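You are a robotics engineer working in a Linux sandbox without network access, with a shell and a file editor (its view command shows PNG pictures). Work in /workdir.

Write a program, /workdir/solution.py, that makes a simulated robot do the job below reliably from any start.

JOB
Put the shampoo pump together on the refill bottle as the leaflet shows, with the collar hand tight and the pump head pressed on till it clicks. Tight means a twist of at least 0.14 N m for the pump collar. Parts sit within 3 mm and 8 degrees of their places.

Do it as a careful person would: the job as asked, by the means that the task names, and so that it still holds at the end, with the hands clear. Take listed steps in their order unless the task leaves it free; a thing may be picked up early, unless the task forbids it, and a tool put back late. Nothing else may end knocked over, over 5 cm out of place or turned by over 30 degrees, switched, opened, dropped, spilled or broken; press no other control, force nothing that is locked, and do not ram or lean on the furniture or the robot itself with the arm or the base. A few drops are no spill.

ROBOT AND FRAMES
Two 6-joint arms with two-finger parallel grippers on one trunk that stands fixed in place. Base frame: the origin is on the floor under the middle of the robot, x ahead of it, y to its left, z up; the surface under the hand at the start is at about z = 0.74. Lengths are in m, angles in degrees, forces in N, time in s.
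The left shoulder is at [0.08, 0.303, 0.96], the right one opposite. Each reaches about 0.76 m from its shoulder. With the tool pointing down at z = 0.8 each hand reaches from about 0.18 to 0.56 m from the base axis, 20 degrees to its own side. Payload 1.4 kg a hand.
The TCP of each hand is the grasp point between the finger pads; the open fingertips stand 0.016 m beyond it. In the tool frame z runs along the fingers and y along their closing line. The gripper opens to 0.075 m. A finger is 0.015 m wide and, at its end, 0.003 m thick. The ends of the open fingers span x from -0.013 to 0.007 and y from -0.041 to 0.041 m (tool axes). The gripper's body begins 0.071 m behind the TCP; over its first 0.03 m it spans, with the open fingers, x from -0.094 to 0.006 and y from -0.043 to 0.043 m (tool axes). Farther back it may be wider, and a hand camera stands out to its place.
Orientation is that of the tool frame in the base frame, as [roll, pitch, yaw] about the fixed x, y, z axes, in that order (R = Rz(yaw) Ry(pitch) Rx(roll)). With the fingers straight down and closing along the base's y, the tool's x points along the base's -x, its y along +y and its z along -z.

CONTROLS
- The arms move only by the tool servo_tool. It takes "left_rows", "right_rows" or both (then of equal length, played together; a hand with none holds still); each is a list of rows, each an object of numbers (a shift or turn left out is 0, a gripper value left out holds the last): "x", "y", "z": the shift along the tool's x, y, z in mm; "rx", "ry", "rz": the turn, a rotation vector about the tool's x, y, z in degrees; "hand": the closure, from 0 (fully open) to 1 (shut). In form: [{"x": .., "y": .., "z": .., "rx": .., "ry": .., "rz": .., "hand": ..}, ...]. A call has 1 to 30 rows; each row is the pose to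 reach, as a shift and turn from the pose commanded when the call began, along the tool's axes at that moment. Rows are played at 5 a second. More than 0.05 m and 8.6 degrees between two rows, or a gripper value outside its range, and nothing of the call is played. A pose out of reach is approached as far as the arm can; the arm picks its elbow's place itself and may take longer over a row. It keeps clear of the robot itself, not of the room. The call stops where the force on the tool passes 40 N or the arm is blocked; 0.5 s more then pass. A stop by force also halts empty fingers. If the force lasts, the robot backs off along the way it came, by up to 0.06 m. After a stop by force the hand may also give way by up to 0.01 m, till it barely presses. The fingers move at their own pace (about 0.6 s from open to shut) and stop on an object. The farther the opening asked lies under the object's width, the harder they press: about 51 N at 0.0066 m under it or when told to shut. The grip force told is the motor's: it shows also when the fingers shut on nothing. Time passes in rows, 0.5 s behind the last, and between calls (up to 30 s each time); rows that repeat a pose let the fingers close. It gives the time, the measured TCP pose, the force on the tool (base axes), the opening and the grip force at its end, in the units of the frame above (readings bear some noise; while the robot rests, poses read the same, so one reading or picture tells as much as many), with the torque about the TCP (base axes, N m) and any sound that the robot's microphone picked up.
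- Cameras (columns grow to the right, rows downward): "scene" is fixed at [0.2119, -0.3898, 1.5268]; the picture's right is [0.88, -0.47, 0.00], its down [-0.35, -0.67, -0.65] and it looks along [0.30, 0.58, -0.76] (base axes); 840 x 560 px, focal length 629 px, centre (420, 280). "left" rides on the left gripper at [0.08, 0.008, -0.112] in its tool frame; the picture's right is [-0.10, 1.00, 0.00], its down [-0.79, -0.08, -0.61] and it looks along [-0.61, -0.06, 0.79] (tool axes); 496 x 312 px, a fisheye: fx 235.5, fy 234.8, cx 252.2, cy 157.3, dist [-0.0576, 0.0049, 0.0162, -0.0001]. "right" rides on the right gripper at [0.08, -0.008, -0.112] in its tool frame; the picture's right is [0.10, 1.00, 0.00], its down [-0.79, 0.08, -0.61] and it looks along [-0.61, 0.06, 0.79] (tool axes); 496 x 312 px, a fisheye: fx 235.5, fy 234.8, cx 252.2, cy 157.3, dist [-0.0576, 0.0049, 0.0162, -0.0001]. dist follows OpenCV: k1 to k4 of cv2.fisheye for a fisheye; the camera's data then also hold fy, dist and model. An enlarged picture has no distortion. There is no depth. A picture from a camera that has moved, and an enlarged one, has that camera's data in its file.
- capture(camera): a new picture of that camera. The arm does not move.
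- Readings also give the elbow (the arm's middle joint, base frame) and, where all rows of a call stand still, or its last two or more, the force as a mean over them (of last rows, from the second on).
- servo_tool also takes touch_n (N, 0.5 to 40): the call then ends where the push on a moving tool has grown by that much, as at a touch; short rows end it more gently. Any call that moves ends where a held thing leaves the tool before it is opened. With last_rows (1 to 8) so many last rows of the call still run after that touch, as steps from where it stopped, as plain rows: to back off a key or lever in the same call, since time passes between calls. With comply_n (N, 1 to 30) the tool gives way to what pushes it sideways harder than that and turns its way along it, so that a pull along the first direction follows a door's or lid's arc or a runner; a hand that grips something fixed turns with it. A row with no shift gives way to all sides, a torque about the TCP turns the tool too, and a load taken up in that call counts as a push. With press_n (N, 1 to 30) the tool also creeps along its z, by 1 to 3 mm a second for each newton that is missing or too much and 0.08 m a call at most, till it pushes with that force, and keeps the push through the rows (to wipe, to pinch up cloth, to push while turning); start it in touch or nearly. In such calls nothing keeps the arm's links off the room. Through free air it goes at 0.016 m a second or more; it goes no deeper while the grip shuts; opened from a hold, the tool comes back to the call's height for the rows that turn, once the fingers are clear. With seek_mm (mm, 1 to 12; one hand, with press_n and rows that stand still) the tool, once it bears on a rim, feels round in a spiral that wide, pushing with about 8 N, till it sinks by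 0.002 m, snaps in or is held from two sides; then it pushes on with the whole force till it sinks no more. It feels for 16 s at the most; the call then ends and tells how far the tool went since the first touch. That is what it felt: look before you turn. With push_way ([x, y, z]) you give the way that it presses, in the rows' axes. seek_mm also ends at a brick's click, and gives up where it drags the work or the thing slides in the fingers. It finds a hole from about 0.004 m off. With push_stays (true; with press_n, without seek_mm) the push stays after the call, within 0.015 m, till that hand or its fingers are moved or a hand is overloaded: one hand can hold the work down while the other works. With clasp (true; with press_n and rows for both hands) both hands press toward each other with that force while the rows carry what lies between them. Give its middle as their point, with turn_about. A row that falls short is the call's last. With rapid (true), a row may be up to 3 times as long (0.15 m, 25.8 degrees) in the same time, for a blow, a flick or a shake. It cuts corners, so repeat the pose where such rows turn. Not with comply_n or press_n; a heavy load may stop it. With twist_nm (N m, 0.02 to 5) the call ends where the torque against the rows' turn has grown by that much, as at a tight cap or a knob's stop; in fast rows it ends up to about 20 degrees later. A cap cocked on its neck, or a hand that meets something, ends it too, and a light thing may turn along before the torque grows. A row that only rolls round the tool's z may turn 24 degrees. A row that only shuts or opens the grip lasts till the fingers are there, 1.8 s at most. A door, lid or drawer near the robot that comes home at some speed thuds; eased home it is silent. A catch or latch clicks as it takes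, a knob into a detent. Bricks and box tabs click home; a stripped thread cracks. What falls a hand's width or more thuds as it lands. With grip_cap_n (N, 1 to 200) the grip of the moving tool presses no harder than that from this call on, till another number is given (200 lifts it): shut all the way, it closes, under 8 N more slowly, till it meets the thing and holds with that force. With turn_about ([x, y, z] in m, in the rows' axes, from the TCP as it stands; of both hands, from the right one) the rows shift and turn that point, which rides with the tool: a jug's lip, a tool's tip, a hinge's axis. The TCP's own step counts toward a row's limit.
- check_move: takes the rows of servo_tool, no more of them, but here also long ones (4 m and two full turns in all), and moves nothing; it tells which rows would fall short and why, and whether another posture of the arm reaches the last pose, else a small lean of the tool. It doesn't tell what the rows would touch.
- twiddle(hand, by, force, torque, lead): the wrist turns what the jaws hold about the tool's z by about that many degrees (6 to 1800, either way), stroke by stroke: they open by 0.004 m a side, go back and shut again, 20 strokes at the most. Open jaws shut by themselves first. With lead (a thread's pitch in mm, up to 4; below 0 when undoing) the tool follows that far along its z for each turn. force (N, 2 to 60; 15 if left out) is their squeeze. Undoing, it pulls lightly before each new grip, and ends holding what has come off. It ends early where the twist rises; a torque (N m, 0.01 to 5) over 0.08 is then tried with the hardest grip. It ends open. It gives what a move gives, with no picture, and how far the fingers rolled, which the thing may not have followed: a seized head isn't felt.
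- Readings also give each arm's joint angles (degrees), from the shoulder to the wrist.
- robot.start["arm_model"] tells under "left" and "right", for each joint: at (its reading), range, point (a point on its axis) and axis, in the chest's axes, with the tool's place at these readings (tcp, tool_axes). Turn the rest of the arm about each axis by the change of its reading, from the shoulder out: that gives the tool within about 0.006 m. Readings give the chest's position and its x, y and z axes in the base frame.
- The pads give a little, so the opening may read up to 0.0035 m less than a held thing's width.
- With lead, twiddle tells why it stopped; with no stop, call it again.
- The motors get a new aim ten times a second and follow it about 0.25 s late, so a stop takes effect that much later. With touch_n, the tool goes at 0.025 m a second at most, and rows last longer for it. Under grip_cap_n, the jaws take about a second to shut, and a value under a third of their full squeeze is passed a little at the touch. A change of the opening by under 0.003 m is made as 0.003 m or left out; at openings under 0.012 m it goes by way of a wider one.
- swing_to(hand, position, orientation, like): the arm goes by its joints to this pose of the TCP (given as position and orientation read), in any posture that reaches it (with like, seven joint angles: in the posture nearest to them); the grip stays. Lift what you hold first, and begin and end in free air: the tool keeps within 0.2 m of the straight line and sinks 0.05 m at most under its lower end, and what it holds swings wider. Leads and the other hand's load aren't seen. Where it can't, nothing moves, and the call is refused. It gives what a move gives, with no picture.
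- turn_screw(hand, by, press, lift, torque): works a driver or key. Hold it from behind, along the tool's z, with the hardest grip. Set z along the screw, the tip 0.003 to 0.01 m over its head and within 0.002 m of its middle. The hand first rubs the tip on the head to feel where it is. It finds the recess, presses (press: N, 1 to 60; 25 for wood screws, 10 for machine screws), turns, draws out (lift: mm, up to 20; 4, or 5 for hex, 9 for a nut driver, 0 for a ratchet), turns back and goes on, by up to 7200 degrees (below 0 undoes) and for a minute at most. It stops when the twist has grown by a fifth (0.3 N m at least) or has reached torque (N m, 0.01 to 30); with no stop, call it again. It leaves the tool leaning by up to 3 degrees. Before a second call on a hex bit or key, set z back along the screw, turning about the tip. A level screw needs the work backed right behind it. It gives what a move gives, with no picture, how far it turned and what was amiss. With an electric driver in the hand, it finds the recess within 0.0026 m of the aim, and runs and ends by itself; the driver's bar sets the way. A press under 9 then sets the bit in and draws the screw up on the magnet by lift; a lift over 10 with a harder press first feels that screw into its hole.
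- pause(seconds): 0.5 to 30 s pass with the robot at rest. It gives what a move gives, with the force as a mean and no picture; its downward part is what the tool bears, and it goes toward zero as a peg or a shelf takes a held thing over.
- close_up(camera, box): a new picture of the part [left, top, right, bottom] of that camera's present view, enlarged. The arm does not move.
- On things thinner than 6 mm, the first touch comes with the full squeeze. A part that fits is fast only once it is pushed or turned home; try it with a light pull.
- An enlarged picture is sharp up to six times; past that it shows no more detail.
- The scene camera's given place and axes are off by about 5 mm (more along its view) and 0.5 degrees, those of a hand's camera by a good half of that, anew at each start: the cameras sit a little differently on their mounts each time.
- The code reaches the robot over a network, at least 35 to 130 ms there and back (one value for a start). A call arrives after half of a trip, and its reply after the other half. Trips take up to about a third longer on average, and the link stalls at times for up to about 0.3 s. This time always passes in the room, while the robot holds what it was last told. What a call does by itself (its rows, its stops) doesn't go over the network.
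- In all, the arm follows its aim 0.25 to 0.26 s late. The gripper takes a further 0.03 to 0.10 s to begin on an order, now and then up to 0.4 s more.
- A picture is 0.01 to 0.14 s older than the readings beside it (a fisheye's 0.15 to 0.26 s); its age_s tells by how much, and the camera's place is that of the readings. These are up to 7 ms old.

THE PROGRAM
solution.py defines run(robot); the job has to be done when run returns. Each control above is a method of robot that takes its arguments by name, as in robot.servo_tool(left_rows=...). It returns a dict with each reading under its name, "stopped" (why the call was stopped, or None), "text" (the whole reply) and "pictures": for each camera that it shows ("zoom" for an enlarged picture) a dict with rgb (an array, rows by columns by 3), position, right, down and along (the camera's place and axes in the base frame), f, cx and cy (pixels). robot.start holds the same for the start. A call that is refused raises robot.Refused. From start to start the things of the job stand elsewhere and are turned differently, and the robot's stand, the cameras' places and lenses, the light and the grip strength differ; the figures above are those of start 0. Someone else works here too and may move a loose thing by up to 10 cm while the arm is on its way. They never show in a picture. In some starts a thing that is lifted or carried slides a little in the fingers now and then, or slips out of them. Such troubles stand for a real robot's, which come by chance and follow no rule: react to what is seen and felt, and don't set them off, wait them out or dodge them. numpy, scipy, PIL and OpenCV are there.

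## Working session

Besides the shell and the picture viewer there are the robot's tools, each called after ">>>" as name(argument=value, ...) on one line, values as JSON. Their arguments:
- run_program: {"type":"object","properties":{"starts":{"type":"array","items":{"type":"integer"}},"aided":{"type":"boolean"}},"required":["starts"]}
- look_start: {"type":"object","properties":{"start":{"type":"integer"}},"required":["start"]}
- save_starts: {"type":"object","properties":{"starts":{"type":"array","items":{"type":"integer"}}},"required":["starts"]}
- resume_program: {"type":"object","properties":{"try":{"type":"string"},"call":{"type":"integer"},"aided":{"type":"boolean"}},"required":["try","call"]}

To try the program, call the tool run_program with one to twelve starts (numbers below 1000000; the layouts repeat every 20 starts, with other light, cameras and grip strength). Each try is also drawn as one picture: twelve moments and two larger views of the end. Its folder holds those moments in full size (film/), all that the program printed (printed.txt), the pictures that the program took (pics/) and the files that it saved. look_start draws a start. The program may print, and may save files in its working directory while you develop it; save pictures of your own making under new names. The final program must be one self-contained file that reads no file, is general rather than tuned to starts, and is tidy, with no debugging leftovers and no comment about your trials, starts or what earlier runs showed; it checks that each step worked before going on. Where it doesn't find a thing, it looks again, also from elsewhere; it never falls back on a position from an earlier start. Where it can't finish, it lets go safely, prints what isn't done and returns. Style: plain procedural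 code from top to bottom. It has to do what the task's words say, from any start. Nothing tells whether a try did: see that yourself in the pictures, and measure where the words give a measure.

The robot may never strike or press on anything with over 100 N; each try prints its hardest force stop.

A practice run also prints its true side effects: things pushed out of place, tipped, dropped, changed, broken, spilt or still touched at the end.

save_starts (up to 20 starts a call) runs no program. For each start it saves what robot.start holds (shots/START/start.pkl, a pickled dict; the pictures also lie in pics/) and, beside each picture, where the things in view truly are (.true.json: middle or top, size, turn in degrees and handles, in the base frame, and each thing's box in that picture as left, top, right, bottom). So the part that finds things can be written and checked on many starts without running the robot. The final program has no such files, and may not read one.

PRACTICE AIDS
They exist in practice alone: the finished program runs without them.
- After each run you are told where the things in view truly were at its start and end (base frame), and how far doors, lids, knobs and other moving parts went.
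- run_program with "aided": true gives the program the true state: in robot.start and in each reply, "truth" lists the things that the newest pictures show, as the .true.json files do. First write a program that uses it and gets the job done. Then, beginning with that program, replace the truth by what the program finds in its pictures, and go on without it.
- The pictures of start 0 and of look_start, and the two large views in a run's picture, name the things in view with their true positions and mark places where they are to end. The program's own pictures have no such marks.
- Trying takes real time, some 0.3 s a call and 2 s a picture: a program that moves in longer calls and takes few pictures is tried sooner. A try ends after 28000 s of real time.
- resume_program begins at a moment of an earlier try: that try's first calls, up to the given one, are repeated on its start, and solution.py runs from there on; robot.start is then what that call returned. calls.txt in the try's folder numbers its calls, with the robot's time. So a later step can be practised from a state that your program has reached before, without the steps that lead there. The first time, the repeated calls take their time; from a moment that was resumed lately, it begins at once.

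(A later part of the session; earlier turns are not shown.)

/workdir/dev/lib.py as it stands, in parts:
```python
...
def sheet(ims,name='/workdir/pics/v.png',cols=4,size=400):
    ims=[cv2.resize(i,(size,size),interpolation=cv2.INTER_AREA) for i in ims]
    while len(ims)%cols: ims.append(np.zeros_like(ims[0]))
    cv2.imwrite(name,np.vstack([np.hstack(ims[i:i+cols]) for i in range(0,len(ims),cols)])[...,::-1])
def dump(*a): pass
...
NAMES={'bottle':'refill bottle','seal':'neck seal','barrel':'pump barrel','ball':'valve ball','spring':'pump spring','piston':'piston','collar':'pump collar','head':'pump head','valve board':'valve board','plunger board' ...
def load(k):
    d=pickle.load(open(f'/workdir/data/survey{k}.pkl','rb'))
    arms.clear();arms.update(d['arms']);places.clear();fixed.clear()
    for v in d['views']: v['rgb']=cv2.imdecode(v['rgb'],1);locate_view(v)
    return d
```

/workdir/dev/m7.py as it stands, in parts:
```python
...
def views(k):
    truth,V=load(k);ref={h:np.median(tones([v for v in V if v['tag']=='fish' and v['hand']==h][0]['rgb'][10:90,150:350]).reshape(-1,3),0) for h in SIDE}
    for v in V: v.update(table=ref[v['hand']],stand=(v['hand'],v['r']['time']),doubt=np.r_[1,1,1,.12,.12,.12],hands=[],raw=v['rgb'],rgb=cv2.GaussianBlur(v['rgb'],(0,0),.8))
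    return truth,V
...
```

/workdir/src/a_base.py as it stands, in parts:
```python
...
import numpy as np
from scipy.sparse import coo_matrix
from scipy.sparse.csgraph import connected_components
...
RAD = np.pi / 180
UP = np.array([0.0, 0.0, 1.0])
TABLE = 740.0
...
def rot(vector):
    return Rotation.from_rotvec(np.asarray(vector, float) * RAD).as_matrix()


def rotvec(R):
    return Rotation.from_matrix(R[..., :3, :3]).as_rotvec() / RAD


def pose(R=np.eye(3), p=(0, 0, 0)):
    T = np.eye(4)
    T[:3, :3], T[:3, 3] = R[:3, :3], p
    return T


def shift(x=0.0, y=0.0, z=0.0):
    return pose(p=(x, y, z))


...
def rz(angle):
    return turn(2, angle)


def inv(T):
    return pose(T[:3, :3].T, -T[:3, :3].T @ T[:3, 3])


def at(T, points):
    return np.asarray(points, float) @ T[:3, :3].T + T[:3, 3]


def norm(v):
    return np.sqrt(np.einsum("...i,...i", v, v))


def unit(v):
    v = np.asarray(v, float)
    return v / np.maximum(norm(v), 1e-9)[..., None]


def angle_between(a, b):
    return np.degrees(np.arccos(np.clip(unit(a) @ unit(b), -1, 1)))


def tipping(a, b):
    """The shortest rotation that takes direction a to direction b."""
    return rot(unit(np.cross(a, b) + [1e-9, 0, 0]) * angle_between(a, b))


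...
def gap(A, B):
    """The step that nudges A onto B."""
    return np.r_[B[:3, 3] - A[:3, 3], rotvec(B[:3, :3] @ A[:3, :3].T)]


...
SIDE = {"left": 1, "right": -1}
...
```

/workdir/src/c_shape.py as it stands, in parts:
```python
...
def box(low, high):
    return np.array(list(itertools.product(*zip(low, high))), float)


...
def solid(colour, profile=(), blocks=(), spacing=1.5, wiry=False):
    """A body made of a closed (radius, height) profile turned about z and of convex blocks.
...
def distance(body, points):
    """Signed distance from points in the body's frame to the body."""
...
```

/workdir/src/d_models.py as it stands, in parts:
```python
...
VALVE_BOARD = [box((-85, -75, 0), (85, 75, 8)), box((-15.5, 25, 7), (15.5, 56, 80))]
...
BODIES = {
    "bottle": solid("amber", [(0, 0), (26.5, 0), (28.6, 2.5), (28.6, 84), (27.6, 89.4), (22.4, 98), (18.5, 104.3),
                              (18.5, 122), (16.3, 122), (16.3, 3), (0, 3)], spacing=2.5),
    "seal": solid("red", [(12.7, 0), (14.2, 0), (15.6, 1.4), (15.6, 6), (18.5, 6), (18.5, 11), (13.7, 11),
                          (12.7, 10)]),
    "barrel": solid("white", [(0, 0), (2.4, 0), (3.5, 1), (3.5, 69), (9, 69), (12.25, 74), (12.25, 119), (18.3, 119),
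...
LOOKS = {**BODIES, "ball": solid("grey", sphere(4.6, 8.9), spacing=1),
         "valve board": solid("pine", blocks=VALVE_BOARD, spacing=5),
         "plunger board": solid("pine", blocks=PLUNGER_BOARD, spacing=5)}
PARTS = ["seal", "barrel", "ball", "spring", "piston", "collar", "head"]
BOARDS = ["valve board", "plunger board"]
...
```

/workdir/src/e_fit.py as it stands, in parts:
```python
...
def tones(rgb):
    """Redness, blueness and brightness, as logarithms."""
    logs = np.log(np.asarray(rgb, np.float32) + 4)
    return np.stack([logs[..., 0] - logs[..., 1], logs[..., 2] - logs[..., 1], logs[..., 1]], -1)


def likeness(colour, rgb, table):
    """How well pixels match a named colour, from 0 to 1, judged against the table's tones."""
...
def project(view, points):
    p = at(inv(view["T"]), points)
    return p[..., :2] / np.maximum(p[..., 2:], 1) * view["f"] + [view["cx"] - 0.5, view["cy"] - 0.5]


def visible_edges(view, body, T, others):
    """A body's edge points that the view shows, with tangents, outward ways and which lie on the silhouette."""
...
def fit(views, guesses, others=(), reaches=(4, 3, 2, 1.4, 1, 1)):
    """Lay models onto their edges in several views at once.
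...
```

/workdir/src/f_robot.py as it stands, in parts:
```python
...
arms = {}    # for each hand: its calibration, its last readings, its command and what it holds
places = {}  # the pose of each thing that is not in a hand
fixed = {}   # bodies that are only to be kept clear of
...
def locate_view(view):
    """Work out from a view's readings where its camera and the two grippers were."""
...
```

View /workdir/pics/v.png

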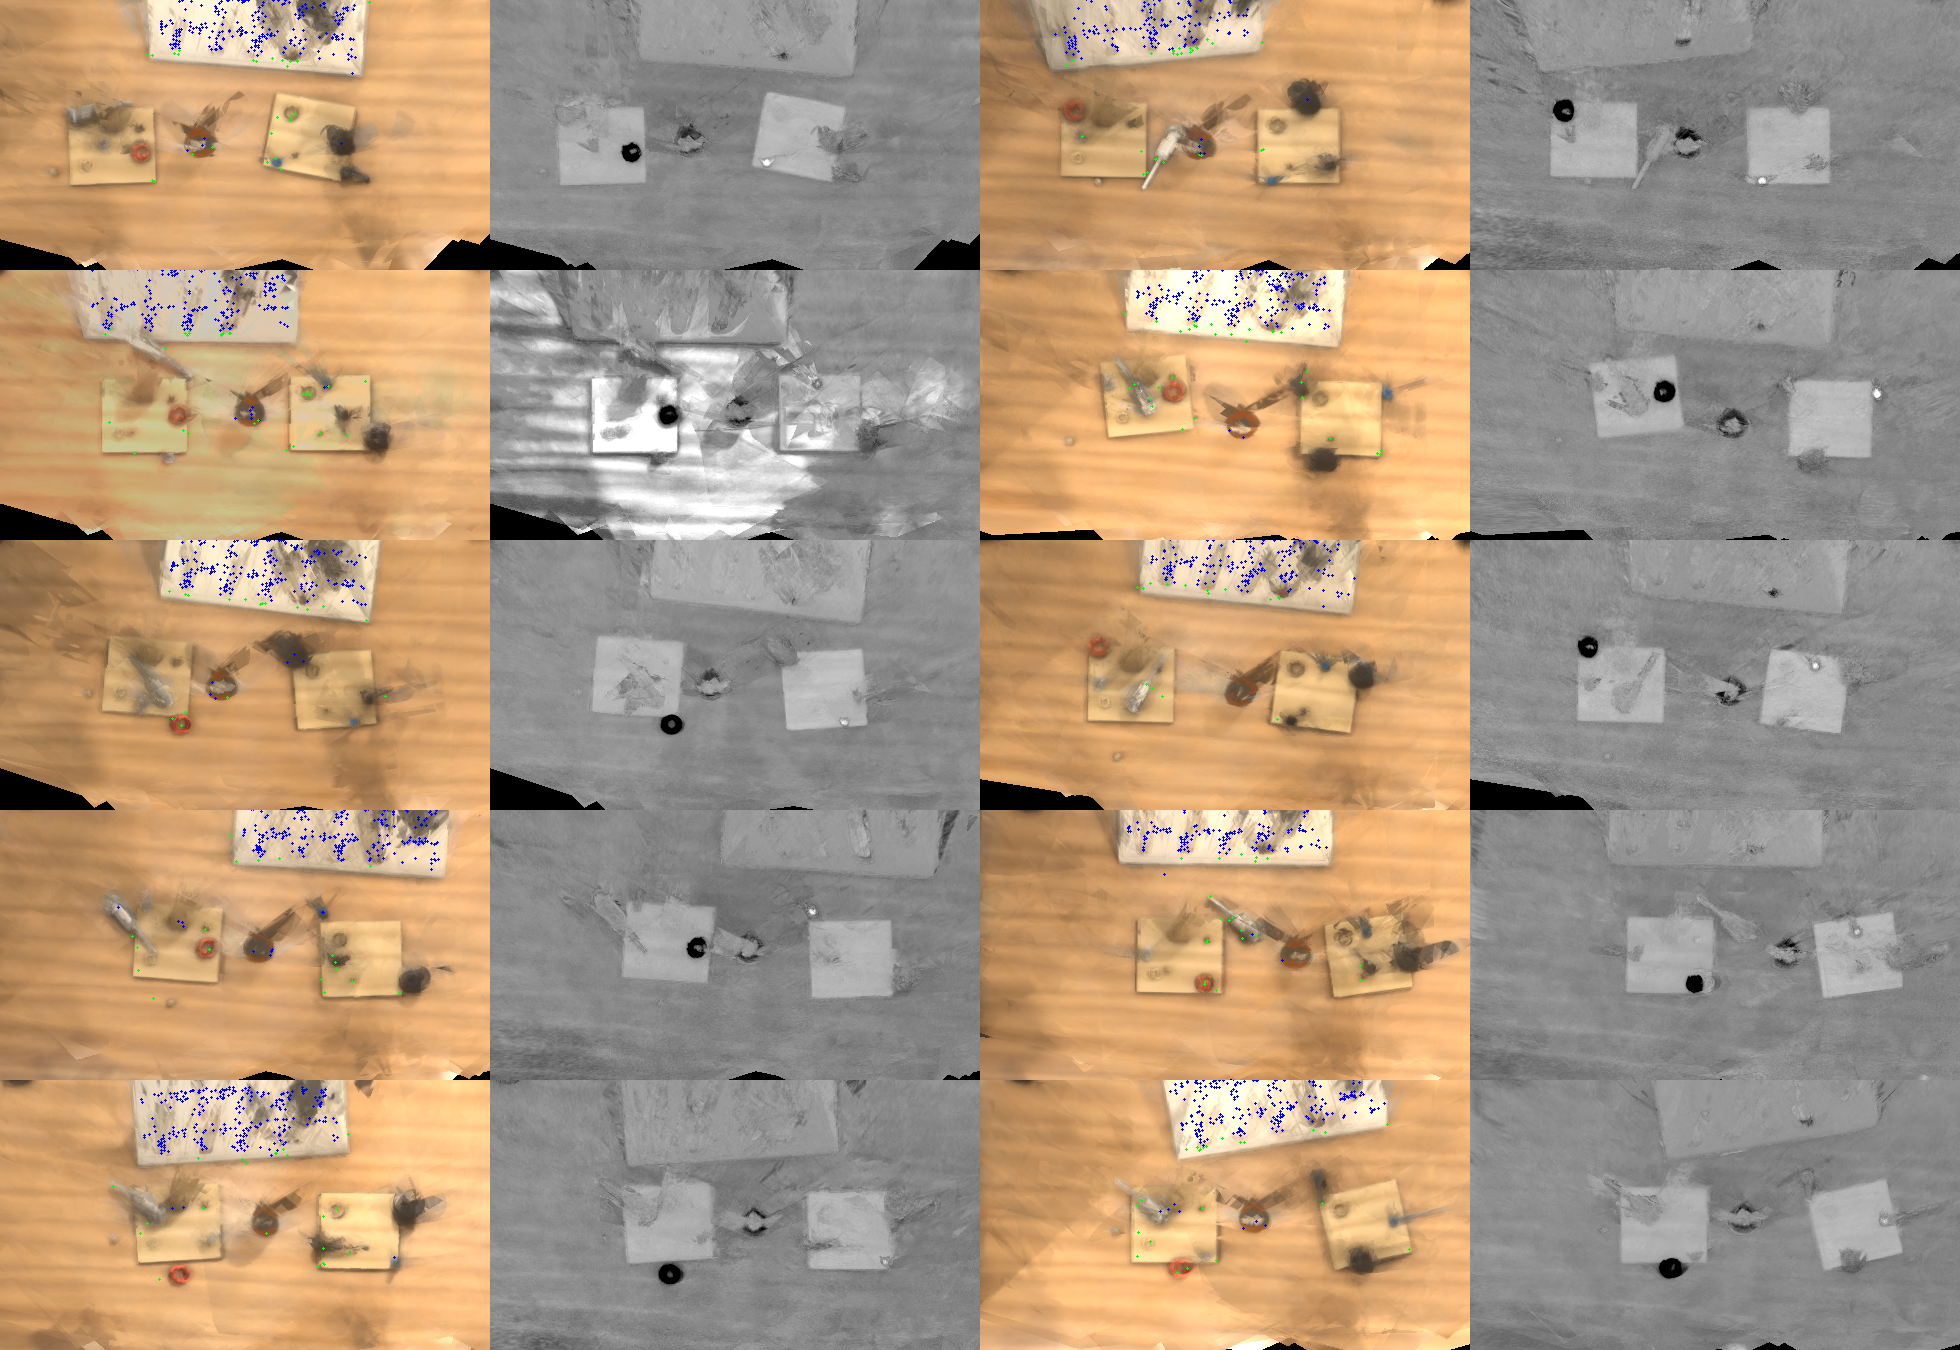

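```bash
cd /workdir/dev; cat > s4.py <<'E'
from lib import *
rows=[]
for k in range(20):
    d=load(k);o=[k]
    for h in SIDE:
        V=[v for v in d['views'] if v['hand']==h]
        o+=[h,arms[h]['table'],np.round(np.mean([(v['rgb'][...,0]>=250).mean() for v in V]),2),np.median([np.median(v['rgb'],(0,1)) for v in V],0)]
    print(*o)
d=load(4);sheet([v['rgb'] for v in d['views']][:24],cols=6,size=300)
E
python3 s4.py
```

```text
0 left [ 0.27 -0.34  4.8 ] 0.0 [178.5 138.  100. ] right [ 0.3  -0.35  4.83] 0.02 [194.5 144.  101. ]
1 left [ 0.28 -0.43  4.79] 0.01 [173.5 133.   87.5] right [ 0.28 -0.39  4.91] 0.01 [192.5 144.5  94. ]
2 left [ 0.3  -0.38  4.72] 0.0 [150.5 113.   77.5] right [ 0.26 -0.32  4.67] 0.0 [166.  126.5  88.5]
3 left [ 0.31 -0.41  4.52] 0.0 [158.5 119.   80. ] right [ 0.3  -0.36  4.74] 0.0 [160.5 117.5  79. ]
4 left [ 0.26 -0.41  5.19] 0.74 [254.  222.  151.5] right [ 0.3  -0.4   4.88] 0.03 [209.  154.5 101. ]
5 left [ 0.32 -0.38  4.66] 0.0 [170.5 125.   86. ] right [ 0.3  -0.38  4.6 ] 0.0 [155.  113.5  73. ]
6 left [ 0.32 -0.39  4.64] 0.01 [178.5 130.   85.5] right [ 0.01 -0.19  4.62] 0.0 [133. 133. 102.]
7 left [ 0.27 -0.36  4.76] 0.0 [168.  131.5  93.5] right [ 0.25 -0.36  4.87] 0.01 [185.5 145.   95.5]
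8 left [ 0.29 -0.36  4.86] 0.01 [179.  133.   88.5] right [ 0.29 -0.34  4.91] 0.05 [200. 148. 100.]
9 left [ 0.3  -0.4   4.63] 0.0 [160.  120.   80.5] right [ 0.25 -0.36  4.51] 0.0 [156.5 123.   83. ]
10 left [ 0.28 -0.35  4.62] 0.0 [147.5 113.   79. ] right [ 0.27 -0.3   4.48] 0.0 [136.  101.   70.5]
11 left [ 0.37 -0.45  4.63] 0.01 [177.5 125.5  80.5] right [ 0.26 -0.36  4.73] 0.0 [179. 136.  90.]
12 left [ 0.33 -0.43  4.76] 0.01 [173.  129.   86.5] right [ 0.22 -0.33  4.71] 0.0 [165.  132.5  90.5]
13 left [ 0.31 -0.38  4.62] 0.0 [163.  123.   84.5] right [ 0.23 -0.31  4.74] 0.0 [170.5 136.   94. ]
14 left [ 0.29 -0.39  4.66] 0.0 [163.  122.5  83.5] right [ 0.27 -0.33  4.74] 0.0 [178.  133.5  88.5]
15 left [ 0.31 -0.39  4.62] 0.01 [170.  127.5  86.5] right [ 0.23 -0.31  4.77] 0.0 [171.  135.   95.5]
16 left [ 0.31 -0.41  4.55] 0.0 [154.5 114.5  79.5] right [ 0.27 -0.36  4.57] 0.0 [159.  121.   80.5]
17 left [ 0.3  -0.39  4.48] 0.0 [168.  127.5  86. ] right [ 0.24 -0.33  4.62] 0.0 [145.5 114.   79. ]
18 left [ 0.24 -0.37  4.62] 0.0 [168.5 137.5  95.5] right [ 0.26 -0.36  4.74] 0.0 [165.  127.5  85. ]
19 left [ 0.35 -0.41  4.63] 0.01 [176.5 124.   80. ] right [ 0.26 -0.33  4.81] 0.01 [178.5 135.   90. ]
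```

View /workdir/pics/v.png

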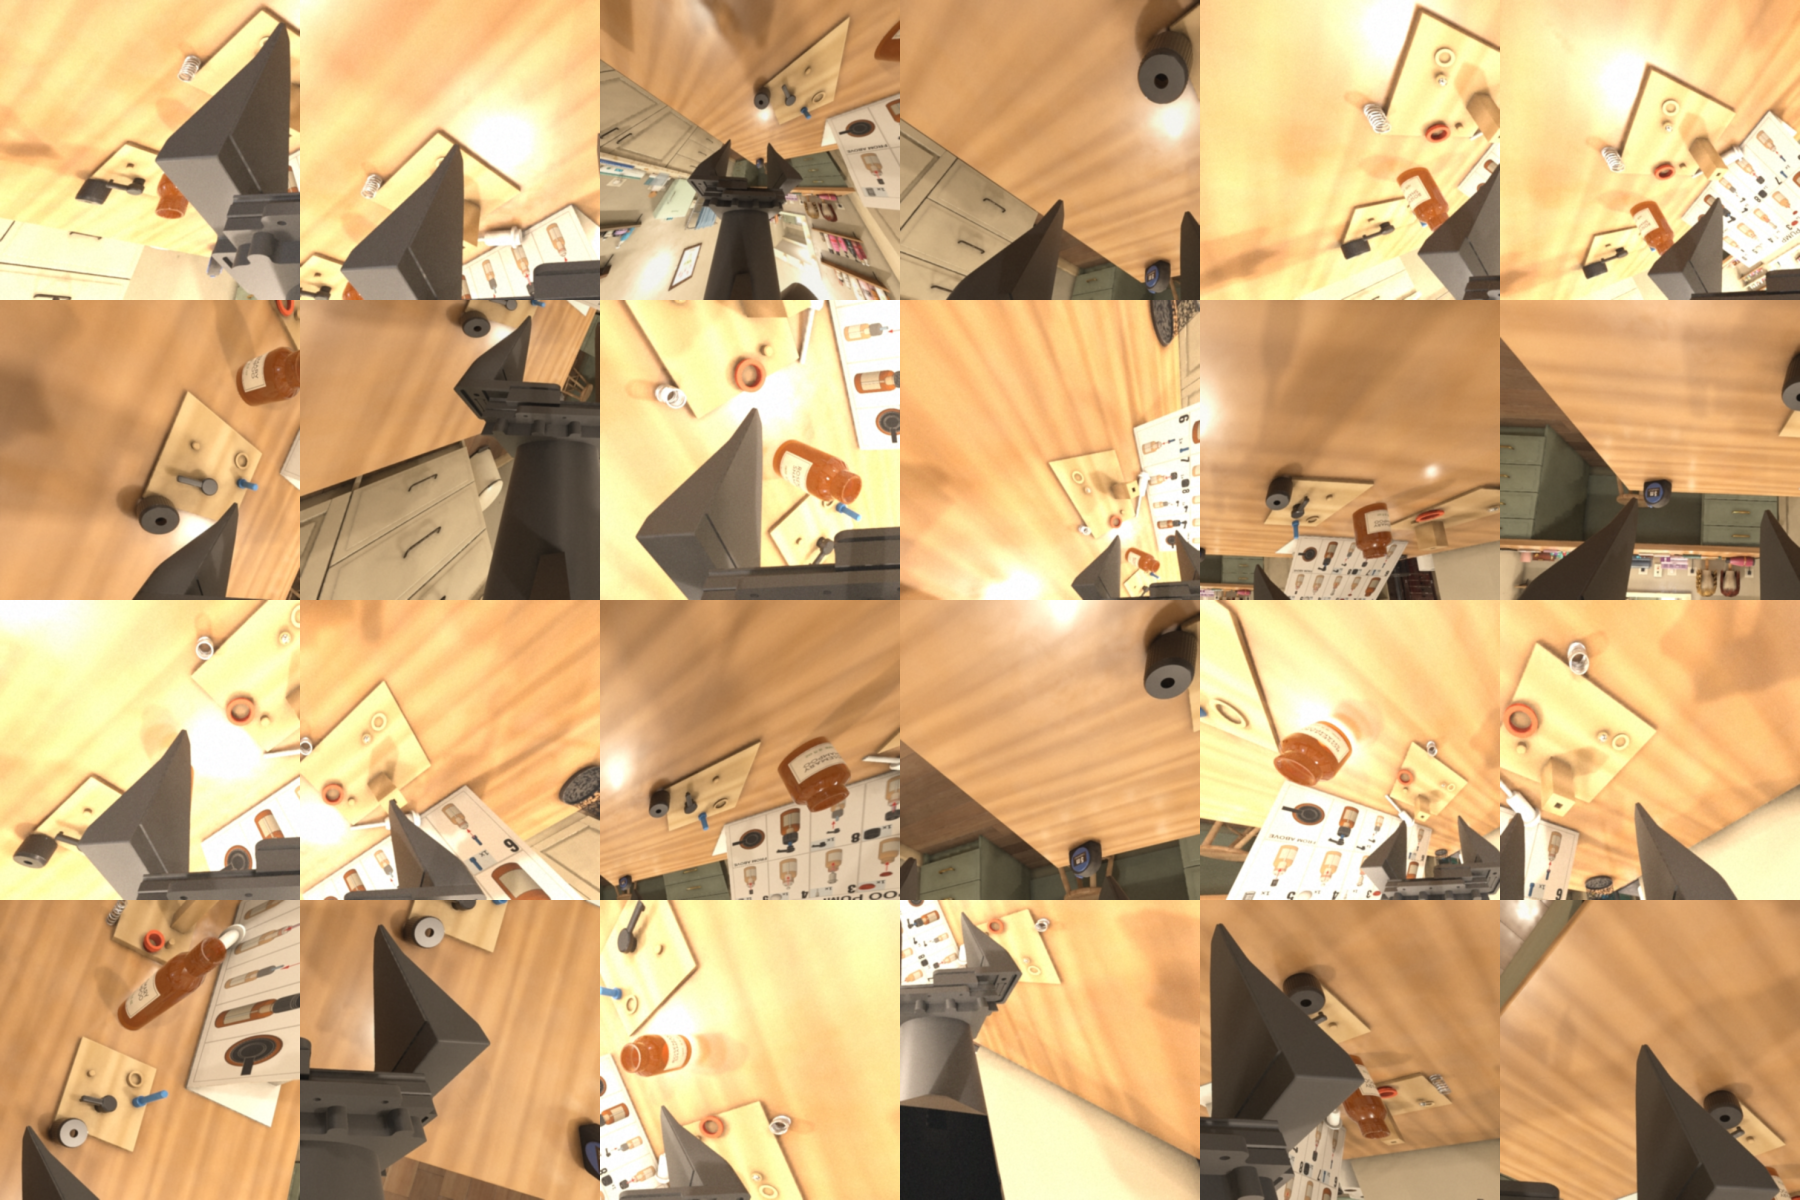

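```bash
cd /workdir; cat > src/i_find.py <<'E'


# ---------------------------------------------------------------- finding things

WORKSPACE = np.array([[290.0, -430], [680, 560]])


def covered(view, bodies):
    """Which pixels of a view the bodies cover, with a little to spare."""
    mask = np.zeros(view["rgb"].shape[:2], np.uint8)
    for body, T, _ in bodies:
        for piece in body["pieces"]:
            if at(inv(view["T"]) @ T, piece)[:, 2].max() > 10:
                cv2.fillConvexPoly(mask, cv2.convexHull(project(view, at(T, piece)).astype(np.int32)), 1)
    return cv2.dilate(mask, np.ones((7, 7))) > 0


def presence(views, body, points, others):
    """How well the views agree that each point is filled with the body's colour, from 0 to 1."""
    total, count = np.full(len(points), np.log(0.2), np.float32), np.ones(len(points), np.float32)
    live = np.arange(len(points))
    for view in views:
        like = likeness(body["colour"], view["rgb"], view["table"])
        if body["wiry"]:
            size = int(5 * view["f"] / norm(points.mean(0) - view["T"][:3, 3])) + 2
            like = cv2.morphologyEx(like, cv2.MORPH_CLOSE, np.ones((size, size)))
        like = np.log(0.08 + cv2.blur(like, (3, 3)))
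        like[covered(view, [*view["hands"], *others])] = np.nan
        like = np.pad(like, 1, constant_values=np.nan)
        column, row = np.clip(project(view, points[live]) + 1.5, 0, len(like) - 1).astype(np.int32).T
        values = like[row, column]
        total[live] += np.nan_to_num(values)
        count[live] += np.isfinite(values)
        live = live[(count[live] < 6) | (total[live] > count[live] * np.log(0.12))]
    return np.exp(total / count)


def probes(body, inner, outer, count=140):
    """Points near the body's surface, at signed distances between inner and outer."""
    corners = np.vstack(body["pieces"])
    points = np.random.default_rng(0).uniform(corners.min(0) - outer - 1, corners.max(0) + outer + 1, (20000, 3))
    d = distance(body, points)
    return points[(d > inner) & (d < outer)][:count]


def stances(name, rng, count):
    """Random ways in which a thing may rest."""
    if name in BOARDS:
        return Rotation.from_euler("z", rng.uniform(-130, -50, (count, 1)), degrees=True).as_matrix()
    tilts = [0] if name in ("bottle", "ball") else [0, 90] if name == "spring" else [0, 90, 180]
    angles = np.c_[rng.uniform(0, 360, count), rng.choice(tilts, count), rng.uniform(0, 360, count)]
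    return Rotation.from_euler("zyz", angles, degrees=True).as_matrix()


def candidates(views, name, others, region):
    """The few different poses that best fill the space that has the thing's colour, each with its score."""
    body, rng = LOOKS[name], np.random.default_rng(0)
    cell, top = {"bottle": (5, 870), "ball": (2.5, 768)}.get(name, (4, 756) if name in BOARDS else (3, 806))
    low = np.r_[region[0], TABLE - 2]
    grid = np.mgrid[tuple(slice(a, b, cell) for a, b in zip(low, [*region[1], top]))].astype(np.float32)
    points = grid.reshape(3, -1).T
    volume = presence(views, body, points, others)
    seeds = points[rng.choice(len(points), 3000, p=volume.astype(float) ** 6 / (volume.astype(float) ** 6).sum())]
    volume = np.pad(volume.reshape(grid.shape[1:]), 1)
    inside, outside = probes(body, -2, -0.4) - body["middle"], probes(body, 3, 7) - body["middle"]
    hull = np.vstack(BODIES[name]["pieces"])
    hull = hull[ConvexHull(hull).vertices] - body["middle"]
    weights = np.r_[np.full(len(inside), 1 / len(inside)), np.full(len(outside), -0.5 / len(outside))]

    def rested(R, p):
        below = (R[:, 2] @ hull.T).min(1)
        p[:, 2] = np.clip(p[:, 2] + below, TABLE, TABLE + (0 if name in (*BOARDS, "bottle") else 9)) - below
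        index = (np.vstack([inside, outside]) @ R.mT + (p[:, None] - low)) / cell + 1
        return R, p, map_coordinates(volume, index.transpose(2, 0, 1), order=1) @ weights

    R = stances(name, rng, len(seeds))
    R, p, score = rested(R, seeds - (R @ inside[rng.integers(len(inside), size=len(R)), :, None])[..., 0])
    freedom = [0, 0, 1] if name in (*BOARDS, "bottle", "ball") else [0.6, 0.6, 1]
    for size in np.geomspace(1, 0.1, 36):
        turns = rot(rng.normal(size=p.shape) * freedom * size * min(700 / body["radius"], 25))
        trial = rested(turns @ R, p + rng.normal(size=p.shape) * size * (2 + body["radius"] / 8))
        better = trial[2] > score
        R[better], p[better], score[better] = (values[better] for values in trial)
        keep = np.argsort(-score)[:max(int(0.85 * len(score)), 200)]
        R, p, score = R[keep], p[keep], score[keep]
    found = []
    for i in np.flatnonzero(score >= 0.7 * score[0]):
        T = pose(R[i], p[i]) @ shift(*-body["middle"])
        if all(apart(name, T, other) > 0.5 * body["radius"] for other, _ in found):
            found.append((T, score[i]))
    return found[:4]


def apart(name, A, B):
    """How far two poses of a thing differ, leaving out what its symmetry hides."""
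    body = BODIES[name]
    if name == "ball":
        return norm(at(A, body["middle"]) - at(B, body["middle"]))
    ends = body["middle"] + body["radius"] * np.array([UP, -UP] + [[1, 0, 0]] * (name in ("head", *BOARDS)))
    turned = norm(at(A, ends[::-1]) - at(B, ends)).max() if name == "spring" else np.inf
    return min(norm(at(A, ends) - at(B, ends)).max(), turned)


def around(*skipped):
    """The bodies that stand about, with their poses, leaving out the named ones."""
    return [(BODIES[name], T, 1.0) for name, T in places.items() if name not in skipped] + list(fixed.values())


def best_views(views, name, T, count):
    """The views that show most of a thing, and largest."""
    worth = []
    for view in views:
        points = visible_edges(view, LOOKS[name], T, [*view["hands"], *around(name)])[0]
        worth.append(len(points) * min(view["f"], 500) / norm(T[:3, 3] - view["T"][:3, 3]) ** 1.5)
    return [views[i] for i in np.argsort(worth)[::-1][:count] if worth[i]]


def guess(name, T, doubt):
    """A guess for fit that may be off by so many mm and degrees, across and along the vertical."""
    across, high, tilt, yaw = doubt
    frame = shift(*at(T, LOOKS[name]["middle"]))
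    return LOOKS[name], T, frame, np.array([across, across, high, tilt, tilt, yaw], float)


def find(views, name, region=WORKSPACE):
    """Search the views for a thing. Returns its pose, or None."""
    others = around(name, *BOARDS) + [(POST, places[board], 1) for board in BOARDS[:1] if board in places]
    doubt = (5, 5, 1.5, 5) if name in (*BOARDS, "bottle") else (4, 2, 0.01, 0.01) if name == "ball" else (4, 3, 12, 12)
    results = []
    for T, score in candidates(views, name, others, region):
        reaches = (8, 6, 4, 3, 2, 1.4, 1) if name in BOARDS else (4, 4, 3, 2, 1.4, 1)
        poses, support, _ = fit(best_views(views, name, T, 8), {name: guess(name, T, doubt)}, around(name), reaches)
        log("  candidate", name, T, score, poses[name], support[name])  # DEBUG
        results.append(((support[name] or 0) * score, poses[name]))
    merit, T = max(results, key=lambda result: result[0], default=(0, None))
    return T if merit > 0.02 else None


def find_leaflet(spots):
    """A block that covers the leaflet, from the printed spots on its leaning face, or None."""
    spots = spots[(spots[:, 0] > 600) & (spots[:, 0] < 950) & (abs(spots[:, 1]) < 500) & (spots[:, 2] > TABLE + 15)]
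    if len(spots) < 15:
        return None
    a, b, c = spots[np.random.default_rng(0).integers(len(spots), size=(3, 300))]
    normals = unit(np.cross(b - a, c - a))
    near = (abs(((spots[:, None] - a) * normals).sum(-1)) < 4) & (norm(normals) > 0.5)
    spots = spots[near[:, near.sum(0).argmax()]]
    back = np.linalg.svd(spots - spots.mean(0))[2][2]
    back *= np.sign(back[0])
    side = unit(np.cross(UP, back))
    T = pose(np.c_[back, side, np.cross(back, side)], spots.mean(0))
    width = at(inv(T), spots)[:, 1]
    T = T @ shift(0, (width.min() + width.max()) / 2, (TABLE - T[2, 3]) / T[2, 2])
    half = max(420 - np.ptp(width) / 2, np.ptp(width) / 2) + 5
    return solid("white", blocks=[box((0, -half, 0), (60, half, 320))], spacing=50), T, 1.0


def level():
    """Turn and lift the calibrated frame so that the boards lie on a level table. Returns that change."""
    corners = np.vstack([at(places[name], box((-80, -75, 0), (80, 75, 0))) for name in BOARDS if name in places])
    middle = corners.mean(0)
    normal = np.linalg.svd(corners - middle)[2][2]
    change = shift(*middle[:2], TABLE) @ pose(tipping(normal * np.sign(normal[2]), UP)) @ shift(*-middle)
    for arm in arms.values():
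        arm["base"] = change @ arm["base"]
    for name in places:
        places[name] = change @ places[name]
    return change
E
python3 - <<'E'
s=open('/workdir/src/a_base.py').read()
s=s.replace("from scipy.sparse import coo","from scipy.ndimage import map_coordinates\nfrom scipy.sparse import coo")
open('/workdir/src/a_base.py','w').write(s)
s=open('/workdir/src/d_models.py').read()
s=s.replace('PARTS = [','POST = solid("pine", blocks=VALVE_BOARD[1:], spacing=8)\nPARTS = [')
open('/workdir/src/d_models.py','w').write(s)
s=open('/workdir/src/e_fit.py').read()
s=s.replace('''    """Redness, blueness and brightness, as logarithms."""
    logs = np.log(np.asarray(rgb, np.float32) + 4)
    return np.stack([logs[..., 0] - logs[..., 1], logs[..., 2] - logs[..., 1], logs[..., 1]], -1)
''','''    """Redness, blueness and brightness, as logarithms. Where red is burnt out, it is judged by the blue."""
    logs = np.log(np.asarray(rgb, np.float32) + 4)
    red, blue = logs[..., 0] - logs[..., 1], logs[..., 2] - logs[..., 1]
    return np.stack([np.where(rgb[..., 0] > 248, np.maximum(red, -0.72 * blue), red), blue, logs[..., 1]], -1)


def table_tones(rgb, usual):
    """The table's tones in one picture: the camera's usual ones, at the brightness of this exposure."""
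    sample = tones(rgb[::8, ::8]).reshape(-1, 3)
    light = sample[(norm(sample[:, :2] - usual[:2]) < 0.09) & (abs(sample[:, 2] - usual[2]) < 0.6), 2]
    return np.array([*usual[:2], np.median(np.r_[light, np.full(150, usual[2])])], np.float32)
''')
open('/workdir/src/e_fit.py','w').write(s)
E
cd dev; cat > s5.py <<'E'
from lib import *
VERB='-v' in sys.argv
def fmt(a):
    if isinstance(a,np.ndarray) and a.shape==(4,4): return '<%s z%s>'%(a[:3,3].round(1),a[:3,2].round(2))
    return '%.2f'%a if isinstance(a,float) else str(a)
def log(*a):
    if VERB: print(*map(fmt,a))
def prepare(k):
    d=load(k);V=d['views']
    for h in SIDE:
        arms[h]['table']=np.median([tones(v['rgb'][::8,::8]) for v in V if v['hand']==h],(0,1,2))
    for v in V: v['table']=table_tones(v['rgb'],arms[v['hand']]['table'])
    return d,V
if __name__=='__main__':
  for k in [int(a) for a in sys.argv[1:] if a!='-v']:
    d,V=prepare(k);t0=time.time()
    L=find_leaflet(d['spots']);fixed['leaflet']=L
    for n in BOARDS:
        T=find(V,n)
        if T is not None: places[n]=T
    tl=[angle_between(places[n][:3,2],UP).round(2) for n in places]
    G=level();fixed['leaflet']=find_leaflet(at(G,d['spots']))
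    for v in V: locate_view(v)
    print(k,'level',gap(shift(510,50,740),G@shift(510,50,740)),'board tilts',[(rotvec(places[n])*0+places[n][:3,2]/RAD)[:2] for n in places],'leaflet',fixed['leaflet'][1][:3,3].round(),fixed['leaflet'][0]['radius'].round(),'t %.1f'%(time.time()-t0))
    for n in ['bottle','collar','piston','seal','barrel','head','spring','ball']:
        T=find(V,n)
        if T is not None: places[n]=T
    A=np.array([np.array(d['truth'][NAMES[n]]['centre'])*1e3 for n in places]);B=np.array([at(places[n],BODIES[n]['middle']) for n in places])
    ok=norm(A-B)<25;a=A[ok]-A[ok].mean(0);b=B[ok]-B[ok].mean(0);yaw=np.degrees(np.arctan2((a[:,0]*b[:,1]-a[:,1]*b[:,0]).sum(),(a[:,:2]*b[:,:2]).sum()))
    Gg=shift(*B[ok].mean(0)[:2])@rz(yaw)@shift(*-A[ok].mean(0)[:2]);E=at(inv(Gg),B)-A
    print('   '+' | '.join('%s %s %d/%d'%(n[:6],e.round().astype(int),angle_between(places[n][:3,2],UP),d['truth'][NAMES[n]]['tilt']) for n,e in zip(places,E)),'MISSING',set(NAMES)-set(places),'t %.1f'%(time.time()-t0),flush=True)
    pickle.dump((dict(places),dict(arms),Gg,fixed['leaflet']),open(f'../data/found{k}.pkl','wb'))
E
OMP_NUM_THREADS=1 python3 s5.py -v 0
```

```text
  candidate valve board [[ -0.49   0.87   0.   537.22]
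 [ -0.87  -0.49   0.   -51.92]
 [  0.     0.     1.   740.  ]
 [  0.     0.     0.     1.  ]] 0.2475080759913128 [[ -0.39   0.92   0.01 535.1 ]
 [ -0.92  -0.39   0.01 -55.72]
 [  0.02  -0.01   1.   739.36]
 [  0.     0.     0.     1.  ]] 0.05288109508204357
  candidate valve board [[  0.91   0.42   0.   529.99]
 [ -0.42   0.91   0.   -52.77]
 [  0.     0.     1.   740.  ]
 [  0.     0.     0.     1.  ]] 0.23779338411155293 [[  0.94   0.34   0.02 530.99]
 [ -0.34   0.94  -0.01 -53.5 ]
 [ -0.02   0.     1.   737.75]
 [  0.     0.     0.     1.  ]] 0.046975624783560675
  candidate plunger board [[  0.93   0.38   0.   542.58]
 [ -0.38   0.93   0.   -53.79]
 [  0.     0.     1.   740.  ]
 [  0.     0.     0.     1.  ]] 0.2561076199943532 [[  0.98   0.19   0.01 534.33]
 [ -0.19   0.98   0.01 -57.06]
 [ -0.01  -0.01   1.   741.37]
 [  0.     0.     0.     1.  ]] 0.30906177810546626
  candidate plunger board [[ -0.22   0.98   0.   532.34]
 [ -0.98  -0.22   0.   -52.55]
 [  0.     0.     1.   740.  ]
 [  0.     0.     0.     1.  ]] 0.24595349983095988 [[ -0.19   0.98   0.05 528.44]
 [ -0.98  -0.19  -0.02 -58.72]
 [ -0.01  -0.05   1.   738.25]
 [  0.     0.     0.     1.  ]] 0.45124840269418515
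0 level [-0.02  0.01 -0.72 -0.86 -2.59  0.  ] board tilts [array([-0., -0.])] leaflet [666.  59. 740.] 270.0 t 5.1
  candidate bottle [[  0.    -1.     0.   511.17]
 [  1.     0.     0.   163.97]
 [  0.     0.     1.   740.  ]
 [  0.     0.     0.     1.  ]] 0.35472043347544957 [[  0.    -1.    -0.04 515.55]
 [  1.     0.     0.01 162.5 ]
 [ -0.01  -0.04   1.   736.81]
 [  0.     0.     0.     1.  ]] 0.48259912379520165
  candidate collar [[  -0.27    0.93    0.24  505.91]
 [  -0.02    0.24   -0.97 -104.36]
 [  -0.96   -0.27   -0.05  764.12]
 [   0.      0.      0.      1.  ]] 0.6161906421716723 [[  -0.19    0.9     0.4   502.59]
 [  -0.24    0.35   -0.91 -107.33]
 [  -0.95   -0.27    0.15  760.57]
 [   0.      0.      0.      1.  ]] 0.33968937624654527
  candidate collar [[  -0.66   -0.46   -0.59  521.43]
 [  -0.51   -0.3     0.81 -138.95]
 [  -0.55    0.83   -0.04  764.05]
 [   0.      0.      0.      1.  ]] 0.6078471381483332 [[  -0.68   -0.55   -0.48  520.2 ]
 [  -0.47   -0.17    0.86 -137.76]
 [  -0.56    0.82   -0.14  766.8 ]
 [   0.      0.      0.      1.  ]] 0.36726001753538406
  candidate collar [[  -0.26    0.51    0.82  495.48]
 [  -0.4     0.71   -0.58 -112.67]
 [  -0.88   -0.48    0.02  762.77]
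 [   0.      0.      0.      1.  ]] 0.6048430472213243 [[  -0.38    0.58    0.73  502.  ]
 [  -0.31    0.66   -0.68 -110.08]
 [  -0.87   -0.48   -0.07  763.64]
 [   0.      0.      0.      1.  ]] 0.30153326735206143
  candidate collar [[   0.08    0.29   -0.95  528.7 ]
 [  -0.28   -0.91   -0.3  -118.05]
 [  -0.96    0.29    0.01  762.8 ]
 [   0.      0.      0.      1.  ]] 0.6029947332838284 [[   0.17    0.52   -0.84  527.23]
 [  -0.24   -0.8    -0.55 -113.35]
 [  -0.96    0.29   -0.01  762.44]
 [   0.      0.      0.      1.  ]] 0.43424043054243266
  candidate piston [[ -1.     0.05  -0.01 473.6 ]
 [ -0.05  -1.     0.06   5.94]
 [ -0.01   0.06   1.   744.95]
 [  0.     0.     0.     1.  ]] 0.6088312688416668 [[ -1.     0.05  -0.04 474.23]
 [ -0.05  -1.     0.01   7.3 ]
 [ -0.04   0.02   1.   743.71]
 [  0.     0.     0.     1.  ]] 0.9653950218624676
  candidate piston [[ -0.63   0.77  -0.05 474.27]
 [  0.77   0.63  -0.04   7.11]
 [ -0.    -0.06  -1.   792.56]
 [  0.     0.     0.     1.  ]] 0.5672355224511454 [[ -0.63   0.77  -0.14 475.95]
 [  0.78   0.63  -0.02   6.74]
 [  0.07  -0.13  -0.99 791.82]
 [  0.     0.     0.     1.  ]] 0.596255649688064
  candidate seal [[ -0.86  -0.51  -0.01 489.99]
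 [  0.5   -0.85   0.18 274.22]
 [ -0.1    0.14   0.98 743.47]
 [  0.     0.     0.     1.  ]] 0.6786980337862458 [[ -0.86  -0.51  -0.04 490.18]
 [  0.51  -0.86   0.01 275.21]
 [ -0.04  -0.01   1.   743.82]
 [  0.     0.     0.     1.  ]] 0.8114159514304532
  candidate seal [[  0.27   0.96  -0.03 490.12]
 [  0.95  -0.27  -0.17 276.9 ]
 [ -0.18   0.02  -0.98 755.7 ]
 [  0.     0.     0.     1.  ]] 0.665083054745836 [[  0.25   0.94   0.24 488.21]
 [  0.97  -0.24  -0.07 276.15]
 [ -0.01   0.25  -0.97 758.3 ]
 [  0.     0.     0.     1.  ]] 0.6714984020864487
  candidate barrel [[ -0.99  -0.12  -0.12 571.29]
 [ -0.13   0.04   0.99 289.35]
 [ -0.12   0.99  -0.05 766.43]
 [  0.     0.     0.     1.  ]] 0.3717958749404975 [[ -0.94   0.03  -0.33 593.41]
 [ -0.33  -0.1    0.94 293.98]
 [ -0.01   0.99   0.1  749.44]
 [  0.     0.     0.     1.  ]] 0.5977428005481096
  candidate barrel [[ -0.94  -0.27   0.21 529.92]
 [  0.15   0.21   0.97 292.88]
 [ -0.31   0.94  -0.15 781.22]
 [  0.     0.     0.     1.  ]] 0.3692192614876798 [[ -0.91   0.22  -0.34 592.23]
 [ -0.35   0.01   0.94 292.25]
 [  0.21   0.98   0.07 757.21]
 [  0.     0.     0.     1.  ]] 0.5174755503090206
  candidate barrel [[  0.89   0.01  -0.46 606.18]
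 [  0.46   0.04   0.89 301.75]
 [  0.02  -1.     0.03 758.01]
 [  0.     0.     0.     1.  ]] 0.3610448800559554 [[  0.94   0.02  -0.33 593.96]
 [  0.33   0.12   0.94 294.17]
 [  0.06  -0.99   0.1  749.23]
 [  0.     0.     0.     1.  ]] 0.5998370030213138
  candidate barrel [[ -0.36  -0.85   0.37 513.01]
 [ -0.35   0.5    0.79 314.42]
 [ -0.86   0.15  -0.48 815.05]
 [  0.     0.     0.     1.  ]] 0.35676519762325487 [[ -0.39  -0.88   0.27 527.78]
 [ -0.41   0.43   0.81 309.45]
 [ -0.82   0.21  -0.53 817.91]
 [  0.     0.     0.     1.  ]] 0.27189954646385567
  candidate head [[  -0.31    0.94   -0.16  455.2 ]
 [  -0.93   -0.33   -0.19 -132.21]
 [  -0.23    0.09    0.97  742.53]
 [   0.      0.      0.      1.  ]] 0.6586356494143338 [[  -0.31    0.95   -0.11  455.41]
 [  -0.89   -0.33   -0.32 -129.36]
 [  -0.34    0.      0.94  743.43]
 [   0.      0.      0.      1.  ]] 0.6486515077421555
  candidate head [[  -0.33   -0.93   -0.15  454.85]
 [  -0.94    0.31    0.13 -135.69]
 [  -0.08    0.18   -0.98  767.78]
 [   0.      0.      0.      1.  ]] 0.6465510708945138 [[  -0.32   -0.94    0.13  451.84]
 [  -0.91    0.35    0.24 -137.98]
 [  -0.27   -0.04   -0.96  772.55]
 [   0.      0.      0.      1.  ]] 0.6331585716032696
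  candidate head [[  -0.21   -0.06   -0.98  467.1 ]
 [  -0.97   -0.1     0.21 -136.61]
 [  -0.11    0.99   -0.04  756.21]
 [   0.      0.      0.      1.  ]] 0.6438514589731185 [[  -0.23   -0.24   -0.94  467.94]
 [  -0.97   -0.05    0.25 -136.24]
 [  -0.11    0.97   -0.22  757.14]
 [   0.      0.      0.      1.  ]] 0.3783693105637926
  candidate head [[  -0.43   -0.06    0.9   440.06]
 [  -0.87    0.29   -0.4  -130.03]
 [  -0.24   -0.95   -0.18  758.61]
 [   0.      0.      0.      1.  ]] 0.6376925063452549 [[  -0.43   -0.08    0.9   442.45]
 [  -0.88    0.26   -0.39 -128.35]
 [  -0.21   -0.96   -0.19  757.81]
 [   0.      0.      0.      1.  ]] 0.4940849109944756
  candidate spring [[ -0.16   0.97  -0.17 505.06]
 [ -0.95  -0.2   -0.25 355.5 ]
 [ -0.28   0.12   0.95 742.72]
 [  0.     0.     0.     1.  ]] 0.4935339454561471 [[ -0.19   0.98  -0.03 503.5 ]
 [ -0.98  -0.19   0.02 350.2 ]
 [  0.01   0.03   1.   742.74]
 [  0.     0.     0.     1.  ]] 0.9645780113236657
  candidate spring [[  0.83  -0.55   0.03 502.27]
 [  0.53   0.82   0.23 347.28]
 [ -0.15  -0.18   0.97 742.35]
 [  0.     0.     0.     1.  ]] 0.4790388855417926 [[  0.83  -0.55  -0.04 503.46]
 [  0.55   0.83   0.02 350.43]
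 [  0.02  -0.03   1.   742.79]
 [  0.     0.     0.     1.  ]] 0.9657042418807018
  candidate spring [[ -0.8    0.18  -0.56 507.66]
 [ -0.05  -0.97  -0.24 353.83]
 [ -0.59  -0.16   0.79 745.56]
 [  0.     0.     0.     1.  ]] 0.46532611940056084 [[ -0.99   0.11  -0.03 502.92]
 [ -0.11  -0.99   0.01 351.26]
 [ -0.03   0.02   1.   743.33]
 [  0.     0.     0.     1.  ]] 0.881618115200878
  candidate ball [[  -0.23    0.97    0.    293.5 ]
 [  -0.97   -0.23    0.   -309.73]
 [   0.      0.      1.    741.66]
 [   0.      0.      0.      1.  ]] 0.26434883825214844 [[  -0.23    0.97   -0.    293.32]
 [  -0.97   -0.23   -0.   -309.73]
 [  -0.     -0.      1.    741.67]
 [   0.      0.      0.      1.  ]] 0.0
  candidate ball [[  -0.17    0.99    0.    293.73]
 [  -0.99   -0.17    0.   -309.06]
 [   0.      0.      1.    744.02]
 [   0.      0.      0.      1.  ]] 0.25738409546081253 [[  -0.17    0.99    0.    293.58]
 [  -0.99   -0.17   -0.   -309.16]
 [  -0.     -0.      1.    744.03]
 [   0.      0.      0.      1.  ]] 0.0
  candidate ball [[   0.08    1.      0.    295.07]
 [  -1.      0.08    0.   -308.67]
 [   0.      0.      1.    749.  ]
 [   0.      0.      0.      1.  ]] 0.2551915273074493 [[   0.08    1.      0.    294.94]
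 [  -1.      0.08    0.   -308.87]
 [   0.     -0.      1.    749.01]
 [   0.      0.      0.      1.  ]] 0.0
  candidate ball [[ -1.     0.05   0.   536.99]
 [ -0.05  -1.     0.   188.36]
 [  0.     0.     1.   741.48]
 [  0.     0.     0.     1.  ]] 0.25429980110909234 [[ -1.     0.05  -0.   537.41]
 [ -0.05  -1.     0.   185.21]
 [ -0.     0.     1.   741.9 ]
 [  0.     0.     0.     1.  ]] 0.017291367098765855
   plunge [ 1 -2  0] 0/0 | bottle [-2  1 -3] 2/0 | collar [ 0 -1 -4] 90/0 | piston [ 0  0 -4] 2/0 | seal [ 0  0 -4] 2/0 | barrel [ 0  1 -3] 84/83 | head [ 0  0 -3] 19/21 | spring [ 1  0 -5] 1/0 MISSING {'ball', 'valve board'} t 36.5
```

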